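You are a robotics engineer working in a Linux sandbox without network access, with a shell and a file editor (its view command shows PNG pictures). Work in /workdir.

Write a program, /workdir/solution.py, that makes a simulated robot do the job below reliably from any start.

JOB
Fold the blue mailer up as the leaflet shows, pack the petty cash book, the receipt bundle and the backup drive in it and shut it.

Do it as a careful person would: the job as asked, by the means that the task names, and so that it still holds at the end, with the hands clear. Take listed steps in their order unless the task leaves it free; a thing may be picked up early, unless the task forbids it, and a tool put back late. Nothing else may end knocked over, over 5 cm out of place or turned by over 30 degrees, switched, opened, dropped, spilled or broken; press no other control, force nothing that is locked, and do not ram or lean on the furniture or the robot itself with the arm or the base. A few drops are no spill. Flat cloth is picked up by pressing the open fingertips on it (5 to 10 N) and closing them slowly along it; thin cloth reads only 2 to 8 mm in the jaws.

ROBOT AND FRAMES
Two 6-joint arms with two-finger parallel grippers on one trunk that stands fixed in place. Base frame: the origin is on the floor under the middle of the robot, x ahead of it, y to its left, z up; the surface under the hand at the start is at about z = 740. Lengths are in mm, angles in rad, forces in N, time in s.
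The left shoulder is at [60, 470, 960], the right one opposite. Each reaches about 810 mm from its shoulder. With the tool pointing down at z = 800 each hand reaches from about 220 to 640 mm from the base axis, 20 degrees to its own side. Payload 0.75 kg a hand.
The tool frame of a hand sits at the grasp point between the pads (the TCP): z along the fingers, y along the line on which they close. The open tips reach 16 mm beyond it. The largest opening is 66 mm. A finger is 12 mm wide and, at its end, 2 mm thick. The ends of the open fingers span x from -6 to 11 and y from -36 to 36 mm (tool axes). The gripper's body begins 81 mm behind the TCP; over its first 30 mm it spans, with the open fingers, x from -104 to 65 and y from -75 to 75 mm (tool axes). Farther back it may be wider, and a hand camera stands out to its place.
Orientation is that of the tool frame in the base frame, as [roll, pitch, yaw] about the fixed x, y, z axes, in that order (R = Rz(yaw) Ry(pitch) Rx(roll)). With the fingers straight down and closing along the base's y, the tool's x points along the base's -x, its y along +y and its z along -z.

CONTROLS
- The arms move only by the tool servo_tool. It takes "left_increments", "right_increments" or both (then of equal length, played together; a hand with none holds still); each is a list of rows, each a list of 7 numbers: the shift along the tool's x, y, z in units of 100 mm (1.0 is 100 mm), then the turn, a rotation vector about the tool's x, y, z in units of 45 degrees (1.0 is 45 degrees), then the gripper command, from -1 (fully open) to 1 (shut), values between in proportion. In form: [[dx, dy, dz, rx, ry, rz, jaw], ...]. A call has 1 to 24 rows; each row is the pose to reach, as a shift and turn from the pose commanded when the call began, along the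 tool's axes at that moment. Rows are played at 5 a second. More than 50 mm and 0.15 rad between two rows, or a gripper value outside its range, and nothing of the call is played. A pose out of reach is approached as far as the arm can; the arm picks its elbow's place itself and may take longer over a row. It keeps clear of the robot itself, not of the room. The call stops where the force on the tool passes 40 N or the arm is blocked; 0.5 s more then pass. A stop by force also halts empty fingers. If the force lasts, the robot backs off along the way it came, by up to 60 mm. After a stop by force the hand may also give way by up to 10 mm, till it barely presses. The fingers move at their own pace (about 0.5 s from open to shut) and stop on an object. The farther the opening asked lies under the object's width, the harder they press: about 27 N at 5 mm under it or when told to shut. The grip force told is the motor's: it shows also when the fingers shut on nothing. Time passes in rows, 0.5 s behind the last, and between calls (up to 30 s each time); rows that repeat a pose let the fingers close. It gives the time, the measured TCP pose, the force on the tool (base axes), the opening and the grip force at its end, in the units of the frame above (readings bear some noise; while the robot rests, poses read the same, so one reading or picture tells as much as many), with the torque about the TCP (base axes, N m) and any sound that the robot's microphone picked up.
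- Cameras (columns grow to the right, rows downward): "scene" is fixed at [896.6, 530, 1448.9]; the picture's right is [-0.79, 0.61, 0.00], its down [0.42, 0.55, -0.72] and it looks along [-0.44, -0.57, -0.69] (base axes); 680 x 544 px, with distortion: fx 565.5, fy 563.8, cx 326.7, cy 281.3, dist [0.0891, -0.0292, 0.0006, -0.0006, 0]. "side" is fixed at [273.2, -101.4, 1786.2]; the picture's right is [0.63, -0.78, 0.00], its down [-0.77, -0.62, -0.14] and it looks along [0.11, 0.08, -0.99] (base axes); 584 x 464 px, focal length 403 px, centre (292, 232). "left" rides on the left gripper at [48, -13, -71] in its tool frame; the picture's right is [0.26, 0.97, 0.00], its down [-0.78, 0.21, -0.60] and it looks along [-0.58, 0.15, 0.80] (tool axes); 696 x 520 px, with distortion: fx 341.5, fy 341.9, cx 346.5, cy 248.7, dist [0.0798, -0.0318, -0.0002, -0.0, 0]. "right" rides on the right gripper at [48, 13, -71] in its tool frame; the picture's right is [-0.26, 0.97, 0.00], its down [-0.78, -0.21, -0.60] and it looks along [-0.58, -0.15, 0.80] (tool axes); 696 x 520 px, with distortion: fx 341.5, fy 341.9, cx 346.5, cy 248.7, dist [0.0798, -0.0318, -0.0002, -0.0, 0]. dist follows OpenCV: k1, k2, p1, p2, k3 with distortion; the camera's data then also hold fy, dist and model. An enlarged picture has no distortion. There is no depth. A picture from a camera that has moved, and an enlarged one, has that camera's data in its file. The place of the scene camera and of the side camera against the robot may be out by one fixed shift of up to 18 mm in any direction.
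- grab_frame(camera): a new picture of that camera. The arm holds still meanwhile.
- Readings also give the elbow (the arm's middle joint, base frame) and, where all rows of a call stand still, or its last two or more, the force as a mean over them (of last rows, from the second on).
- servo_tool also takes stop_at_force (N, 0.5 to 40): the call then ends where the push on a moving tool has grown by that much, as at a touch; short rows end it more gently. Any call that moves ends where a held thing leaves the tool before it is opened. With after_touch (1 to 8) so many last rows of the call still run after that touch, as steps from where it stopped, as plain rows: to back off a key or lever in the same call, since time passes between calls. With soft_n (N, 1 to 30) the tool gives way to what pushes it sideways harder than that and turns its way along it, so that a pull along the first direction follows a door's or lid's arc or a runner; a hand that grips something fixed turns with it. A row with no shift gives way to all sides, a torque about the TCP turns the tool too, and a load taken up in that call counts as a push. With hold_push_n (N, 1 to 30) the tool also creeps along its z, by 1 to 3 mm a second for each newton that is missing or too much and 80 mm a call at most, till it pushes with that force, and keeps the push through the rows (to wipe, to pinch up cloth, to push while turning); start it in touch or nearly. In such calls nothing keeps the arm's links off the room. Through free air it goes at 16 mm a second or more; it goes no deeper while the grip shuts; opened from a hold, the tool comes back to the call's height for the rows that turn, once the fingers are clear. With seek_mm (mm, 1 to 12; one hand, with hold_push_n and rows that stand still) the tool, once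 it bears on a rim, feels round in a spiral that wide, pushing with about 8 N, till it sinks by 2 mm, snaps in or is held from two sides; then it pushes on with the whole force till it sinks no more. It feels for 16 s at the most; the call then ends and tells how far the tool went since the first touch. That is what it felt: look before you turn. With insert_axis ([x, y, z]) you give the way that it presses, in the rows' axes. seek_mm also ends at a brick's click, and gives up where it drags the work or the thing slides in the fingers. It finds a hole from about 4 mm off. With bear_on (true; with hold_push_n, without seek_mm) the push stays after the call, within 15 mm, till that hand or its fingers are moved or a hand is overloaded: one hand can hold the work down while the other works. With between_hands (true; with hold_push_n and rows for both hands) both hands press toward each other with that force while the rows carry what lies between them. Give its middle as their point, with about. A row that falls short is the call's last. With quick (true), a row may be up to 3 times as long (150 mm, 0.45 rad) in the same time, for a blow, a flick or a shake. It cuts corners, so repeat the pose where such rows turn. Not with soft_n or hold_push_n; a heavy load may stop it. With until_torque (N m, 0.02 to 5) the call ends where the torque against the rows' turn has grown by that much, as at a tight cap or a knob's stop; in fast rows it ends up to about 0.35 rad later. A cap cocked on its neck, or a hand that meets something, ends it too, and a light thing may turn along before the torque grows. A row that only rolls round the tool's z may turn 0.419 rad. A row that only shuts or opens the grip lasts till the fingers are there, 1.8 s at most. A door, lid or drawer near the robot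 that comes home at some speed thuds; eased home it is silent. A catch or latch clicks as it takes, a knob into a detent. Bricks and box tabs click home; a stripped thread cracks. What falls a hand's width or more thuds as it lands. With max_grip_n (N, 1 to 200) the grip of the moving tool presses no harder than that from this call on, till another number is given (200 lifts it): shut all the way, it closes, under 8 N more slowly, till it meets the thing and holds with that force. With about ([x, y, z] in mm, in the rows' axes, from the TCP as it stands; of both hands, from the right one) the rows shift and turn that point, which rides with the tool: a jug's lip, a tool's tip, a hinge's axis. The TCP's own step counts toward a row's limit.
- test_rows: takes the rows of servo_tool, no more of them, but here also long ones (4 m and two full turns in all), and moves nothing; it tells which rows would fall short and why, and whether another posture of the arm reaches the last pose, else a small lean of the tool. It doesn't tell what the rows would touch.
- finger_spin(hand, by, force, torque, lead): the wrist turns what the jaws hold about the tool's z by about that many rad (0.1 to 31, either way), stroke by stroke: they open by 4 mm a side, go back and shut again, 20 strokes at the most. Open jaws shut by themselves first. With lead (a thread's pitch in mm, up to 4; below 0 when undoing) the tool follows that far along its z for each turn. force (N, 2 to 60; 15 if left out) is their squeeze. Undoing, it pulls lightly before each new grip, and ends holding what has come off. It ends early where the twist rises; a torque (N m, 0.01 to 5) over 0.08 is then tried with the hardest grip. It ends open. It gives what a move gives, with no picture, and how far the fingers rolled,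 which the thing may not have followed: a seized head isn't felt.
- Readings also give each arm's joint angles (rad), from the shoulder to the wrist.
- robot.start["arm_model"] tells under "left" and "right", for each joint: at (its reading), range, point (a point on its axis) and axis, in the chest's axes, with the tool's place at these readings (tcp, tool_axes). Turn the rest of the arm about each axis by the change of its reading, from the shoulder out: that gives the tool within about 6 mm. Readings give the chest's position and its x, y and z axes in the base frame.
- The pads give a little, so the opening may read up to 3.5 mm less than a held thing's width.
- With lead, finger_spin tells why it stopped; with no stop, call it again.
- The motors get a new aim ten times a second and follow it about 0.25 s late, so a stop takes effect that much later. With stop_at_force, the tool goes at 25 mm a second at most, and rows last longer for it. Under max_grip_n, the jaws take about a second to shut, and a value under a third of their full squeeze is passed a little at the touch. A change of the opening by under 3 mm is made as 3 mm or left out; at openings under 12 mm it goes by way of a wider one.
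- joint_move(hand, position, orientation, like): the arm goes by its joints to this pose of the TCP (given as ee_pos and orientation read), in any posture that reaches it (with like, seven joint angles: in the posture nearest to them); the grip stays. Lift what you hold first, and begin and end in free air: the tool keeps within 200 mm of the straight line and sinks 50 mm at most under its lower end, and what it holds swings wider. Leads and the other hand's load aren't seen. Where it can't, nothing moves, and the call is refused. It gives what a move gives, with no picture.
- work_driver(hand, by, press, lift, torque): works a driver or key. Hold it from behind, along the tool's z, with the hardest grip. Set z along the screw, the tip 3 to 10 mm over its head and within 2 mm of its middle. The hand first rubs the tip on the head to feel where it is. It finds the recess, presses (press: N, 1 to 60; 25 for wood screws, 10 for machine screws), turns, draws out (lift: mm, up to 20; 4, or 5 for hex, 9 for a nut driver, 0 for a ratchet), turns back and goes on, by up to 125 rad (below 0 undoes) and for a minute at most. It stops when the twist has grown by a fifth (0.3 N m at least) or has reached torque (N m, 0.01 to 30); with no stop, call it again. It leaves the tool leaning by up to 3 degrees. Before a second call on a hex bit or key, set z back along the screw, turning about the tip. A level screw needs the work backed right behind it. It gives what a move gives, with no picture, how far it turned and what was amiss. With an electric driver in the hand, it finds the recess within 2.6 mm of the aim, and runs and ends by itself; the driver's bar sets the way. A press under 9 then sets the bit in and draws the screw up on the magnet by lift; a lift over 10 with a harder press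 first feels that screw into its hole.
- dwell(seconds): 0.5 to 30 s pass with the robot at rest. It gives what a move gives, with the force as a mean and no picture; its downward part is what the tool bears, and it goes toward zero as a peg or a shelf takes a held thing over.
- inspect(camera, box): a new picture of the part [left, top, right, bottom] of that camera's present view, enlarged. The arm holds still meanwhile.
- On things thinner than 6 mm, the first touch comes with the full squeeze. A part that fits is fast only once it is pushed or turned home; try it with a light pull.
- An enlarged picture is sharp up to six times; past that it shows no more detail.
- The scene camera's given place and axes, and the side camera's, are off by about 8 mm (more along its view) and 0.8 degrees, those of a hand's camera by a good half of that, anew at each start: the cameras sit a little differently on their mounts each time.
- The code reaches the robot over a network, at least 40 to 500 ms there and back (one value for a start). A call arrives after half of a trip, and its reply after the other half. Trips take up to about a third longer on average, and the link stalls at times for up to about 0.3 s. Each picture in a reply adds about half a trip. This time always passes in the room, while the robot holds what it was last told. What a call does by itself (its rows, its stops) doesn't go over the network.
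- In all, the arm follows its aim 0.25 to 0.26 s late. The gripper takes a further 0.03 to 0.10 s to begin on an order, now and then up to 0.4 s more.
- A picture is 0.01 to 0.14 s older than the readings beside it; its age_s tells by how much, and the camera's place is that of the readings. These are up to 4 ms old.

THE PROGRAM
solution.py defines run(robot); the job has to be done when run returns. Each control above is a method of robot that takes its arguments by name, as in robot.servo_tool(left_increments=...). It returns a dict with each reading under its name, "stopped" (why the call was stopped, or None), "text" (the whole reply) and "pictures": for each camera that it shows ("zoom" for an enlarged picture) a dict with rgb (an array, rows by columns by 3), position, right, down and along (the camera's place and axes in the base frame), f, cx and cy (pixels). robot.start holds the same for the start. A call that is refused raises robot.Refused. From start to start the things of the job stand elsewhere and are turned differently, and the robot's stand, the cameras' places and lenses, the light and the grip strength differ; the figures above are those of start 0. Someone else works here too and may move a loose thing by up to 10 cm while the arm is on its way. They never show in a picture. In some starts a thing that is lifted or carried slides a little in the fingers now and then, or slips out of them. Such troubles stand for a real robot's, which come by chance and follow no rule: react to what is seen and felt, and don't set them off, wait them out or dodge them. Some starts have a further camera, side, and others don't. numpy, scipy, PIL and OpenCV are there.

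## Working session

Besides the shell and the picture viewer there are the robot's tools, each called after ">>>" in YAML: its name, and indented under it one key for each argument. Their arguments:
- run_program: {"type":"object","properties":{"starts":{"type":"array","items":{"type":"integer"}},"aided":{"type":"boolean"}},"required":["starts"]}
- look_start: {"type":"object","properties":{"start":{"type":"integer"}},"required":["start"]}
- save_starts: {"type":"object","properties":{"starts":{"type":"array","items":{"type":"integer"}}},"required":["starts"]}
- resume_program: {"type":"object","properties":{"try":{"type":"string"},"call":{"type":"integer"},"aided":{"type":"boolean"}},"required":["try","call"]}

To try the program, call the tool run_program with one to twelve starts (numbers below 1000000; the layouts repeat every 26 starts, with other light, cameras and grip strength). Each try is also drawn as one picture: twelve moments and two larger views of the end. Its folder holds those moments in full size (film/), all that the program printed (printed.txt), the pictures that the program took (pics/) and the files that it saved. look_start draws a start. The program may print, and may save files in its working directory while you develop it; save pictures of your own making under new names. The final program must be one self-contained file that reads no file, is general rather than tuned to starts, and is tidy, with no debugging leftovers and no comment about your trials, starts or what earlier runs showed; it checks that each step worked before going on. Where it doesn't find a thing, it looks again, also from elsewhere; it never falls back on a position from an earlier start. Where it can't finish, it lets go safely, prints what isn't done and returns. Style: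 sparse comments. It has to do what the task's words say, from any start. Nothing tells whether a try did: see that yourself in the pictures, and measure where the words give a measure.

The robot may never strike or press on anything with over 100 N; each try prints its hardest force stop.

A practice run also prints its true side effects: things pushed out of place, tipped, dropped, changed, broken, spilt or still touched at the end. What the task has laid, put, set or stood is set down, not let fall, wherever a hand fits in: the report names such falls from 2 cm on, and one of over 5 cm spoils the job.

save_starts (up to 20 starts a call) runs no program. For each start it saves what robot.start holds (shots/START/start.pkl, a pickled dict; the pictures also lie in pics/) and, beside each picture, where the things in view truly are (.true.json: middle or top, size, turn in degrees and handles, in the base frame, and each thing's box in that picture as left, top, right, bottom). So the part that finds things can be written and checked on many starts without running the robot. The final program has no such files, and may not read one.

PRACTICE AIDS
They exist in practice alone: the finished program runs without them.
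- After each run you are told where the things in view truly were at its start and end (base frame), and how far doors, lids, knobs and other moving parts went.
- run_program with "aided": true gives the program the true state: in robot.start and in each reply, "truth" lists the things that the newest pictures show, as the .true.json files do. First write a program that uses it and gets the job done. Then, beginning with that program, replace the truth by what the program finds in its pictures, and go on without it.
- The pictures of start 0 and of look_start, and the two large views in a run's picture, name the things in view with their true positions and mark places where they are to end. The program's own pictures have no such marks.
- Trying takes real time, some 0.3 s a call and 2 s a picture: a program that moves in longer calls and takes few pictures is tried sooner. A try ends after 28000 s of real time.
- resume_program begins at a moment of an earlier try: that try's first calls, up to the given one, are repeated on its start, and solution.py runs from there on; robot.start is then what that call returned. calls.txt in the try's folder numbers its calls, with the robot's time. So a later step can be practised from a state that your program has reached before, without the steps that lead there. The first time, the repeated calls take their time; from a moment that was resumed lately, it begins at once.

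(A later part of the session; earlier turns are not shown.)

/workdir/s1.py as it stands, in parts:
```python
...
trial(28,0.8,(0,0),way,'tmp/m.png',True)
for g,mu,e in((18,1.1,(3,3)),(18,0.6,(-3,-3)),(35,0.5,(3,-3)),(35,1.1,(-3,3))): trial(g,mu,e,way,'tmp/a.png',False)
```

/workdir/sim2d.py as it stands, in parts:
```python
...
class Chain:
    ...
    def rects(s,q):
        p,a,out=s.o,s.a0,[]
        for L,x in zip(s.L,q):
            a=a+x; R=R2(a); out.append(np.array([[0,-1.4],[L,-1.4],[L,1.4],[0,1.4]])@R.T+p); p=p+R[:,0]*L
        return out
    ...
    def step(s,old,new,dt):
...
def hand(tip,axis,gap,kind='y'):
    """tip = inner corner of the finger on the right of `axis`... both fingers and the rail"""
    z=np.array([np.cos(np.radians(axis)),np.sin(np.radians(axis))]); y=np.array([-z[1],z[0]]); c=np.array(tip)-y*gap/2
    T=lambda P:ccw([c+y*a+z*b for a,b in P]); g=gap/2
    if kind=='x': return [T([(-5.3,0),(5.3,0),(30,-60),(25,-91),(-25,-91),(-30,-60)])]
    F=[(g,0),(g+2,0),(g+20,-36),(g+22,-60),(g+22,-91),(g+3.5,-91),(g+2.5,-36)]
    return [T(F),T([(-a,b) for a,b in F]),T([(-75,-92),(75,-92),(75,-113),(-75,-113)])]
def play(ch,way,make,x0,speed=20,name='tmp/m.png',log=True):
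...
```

View /workdir/tmp/m.png

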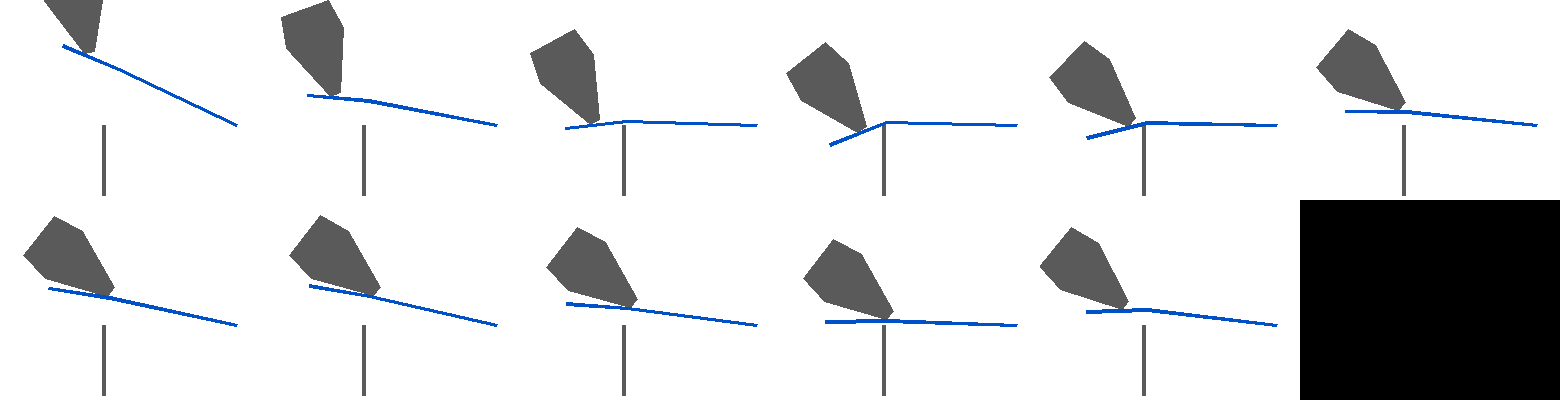

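```bash
cd /workdir; cat > s2.py <<'E'
from sim2d import *
import sys
def P(l,t,r,o=4):
    a,b=np.radians([90+l,90+l+t]); return (66.5+130.2*np.cos(a)+r*np.cos(b)+o*np.sin(b),70.1+130.2*np.sin(a)+r*np.sin(b)-o*np.cos(b))
def trial(lam,tau,mu,e,way,name,log,k=(.35,.33)):
    ch=Chain((66.5,70.1),90,[130.2,61.5],k,[lam,tau],mu,static=[[(-67.9,0),(-65.1,0),(-65.1,70.1),(-67.9,70.1)]],hi=[90,125])
    make=lambda p:hand(p[:2]+e,-90+p[2],0,'x')
    W=[(*P(lam,tau,44,20),15)]+[(*P(l,t,r),a) for l,t,r,a in way]
    play(ch,W,make,-170,name=name,log=log); a=np.degrees(ch.q).round(); rest=ch.rest.copy()
    for i in range(100): ch.step(make(np.array(W[-1])),make(np.array(W[-1])),0.05)
    way2=[(66,104,32,52),(60,108,32,52),(60,115,32,52),(66,114,31,52),(72,110,30,52)]
    if sys.argv[1]=='1': W=[W[-1]]+[(*P(l,t,r),a) for l,t,r,a in [(76,82,40,50),(68,92,38,52)]+way2]+[(-85,90,50)]
    else:
        ch.q=ch.rest.copy(); l0,t0=np.degrees(ch.q)
        W=[(*P(l0,t0,40,20),30),(*P(l0,t0,40),30),(*P(70,t0+10,40),38),(*P(70,80,38),48),(*P(66,94,36),52)]+[(*P(l,t,r),a) for l,t,r,a in way2[1:]]+[(-85,90,50)]
    r1=np.degrees(ch.rest).round()
    play(ch,W,make,-170,name=name.replace('.','2.'),log=log); r=ch.rects(ch.q)[1]; print(lam,tau,mu,e,a,r1,np.degrees(ch.q).round(),'tip',((r[1]+r[2])/2).round())
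way=[(70,3,44,15),(88,8,44,20),(89,30,44,28),(88,55,44,40),(84,78,44,50)]
trial(53,0,0.8,(0,0),way,'tmp/m.png',sys.argv[1]=='1')
for a in((53,0,1.1,(3,3)),(45,0,0.6,(-3,-3)),(58,0,0.5,(3,-3)),(50,0,1.1,(-3,3))): trial(*a,way,'tmp/a.png',False)
E
time (python3 s2.py 1 & python3 s2.py 2 >tmp/o2; wait; cat tmp/o2)
```

```text
[-96.75590167 131.32059669  15.        ] [70.  5.] rest [53.  0.] N 0.5
[-107.79776293   74.02274967   20.        ] [87.  9.] rest [53.  0.] N 1.1
[-104.1026755    54.53915886   28.        ] [89. 28.] rest [53.  3.] N 9.0
[-93.29508874  41.91121212  40.        ] [88. 51.] rest [53.  9.] N 16.2
[-80.38772459  43.09918718  50.        ] [87. 70.] rest [53. 17.] N 13.0
[-78.52550272  66.009303    50.        ] [89. 45.] rest [53. 39.] N 12.9
[-70.97487379  84.53353945  52.        ] [89. 44.] rest [53. 39.] N 13.6
[-61.93959128  92.23785554  52.        ] [89. 43.] rest [53. 39.] N 13.8
[-56.82227208 104.73092354  52.        ] [89. 43.] rest [53. 39.] N 13.8
[-53.03027013 103.67039263  52.        ] [89. 43.] rest [53. 39.] N 13.8
[-56.44361859  92.05711093  52.        ] [89. 43.] rest [53. 39.] N 13.9
[-60.27813683  80.21268987  52.        ] [89. 43.] rest [53. 39.] N 13.9
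[-85.  90.  50.] [89. 43.] rest [53. 39.] N 13.9
53 0 0.8 (0, 0) [87. 70.] [53. 39.] [89. 43.] tip [-109.   32.]
53 0 1.1 (3, 3) [86. 74.] [53. 41.] [89. 47.] tip [-107.   29.]
45 0 0.6 (-3, -3) [87. 67.] [52. 37.] [89. 41.] tip [-111.   33.]
58 0 0.5 (3, -3) [87. 75.] [58. 42.] [89. 46.] tip [-107.   30.]
50 0 1.1 (-3, 3) [83. 72.] [52. 40.] [ 65. 103.] tip [-64.  65.]
53 0 0.8 (0, 0) [87. 70.] [53. 39.] [ 68. 103.] tip [-64.  57.]
53 0 1.1 (3, 3) [86. 74.] [53. 41.] [ 68. 103.] tip [-64.  59.]
45 0 0.6 (-3, -3) [87. 67.] [52. 37.] [ 65. 100.] tip [-67.  66.]
58 0 0.5 (3, -3) [87. 75.] [58. 42.] [78. 45.] tip [-112.   64.]
50 0 1.1 (-3, 3) [83. 72.] [52. 40.] [ 66. 103.] tip [-64.  63.]
real	0m17.288s
user	0m30.255s
sys	0m0.168s
```

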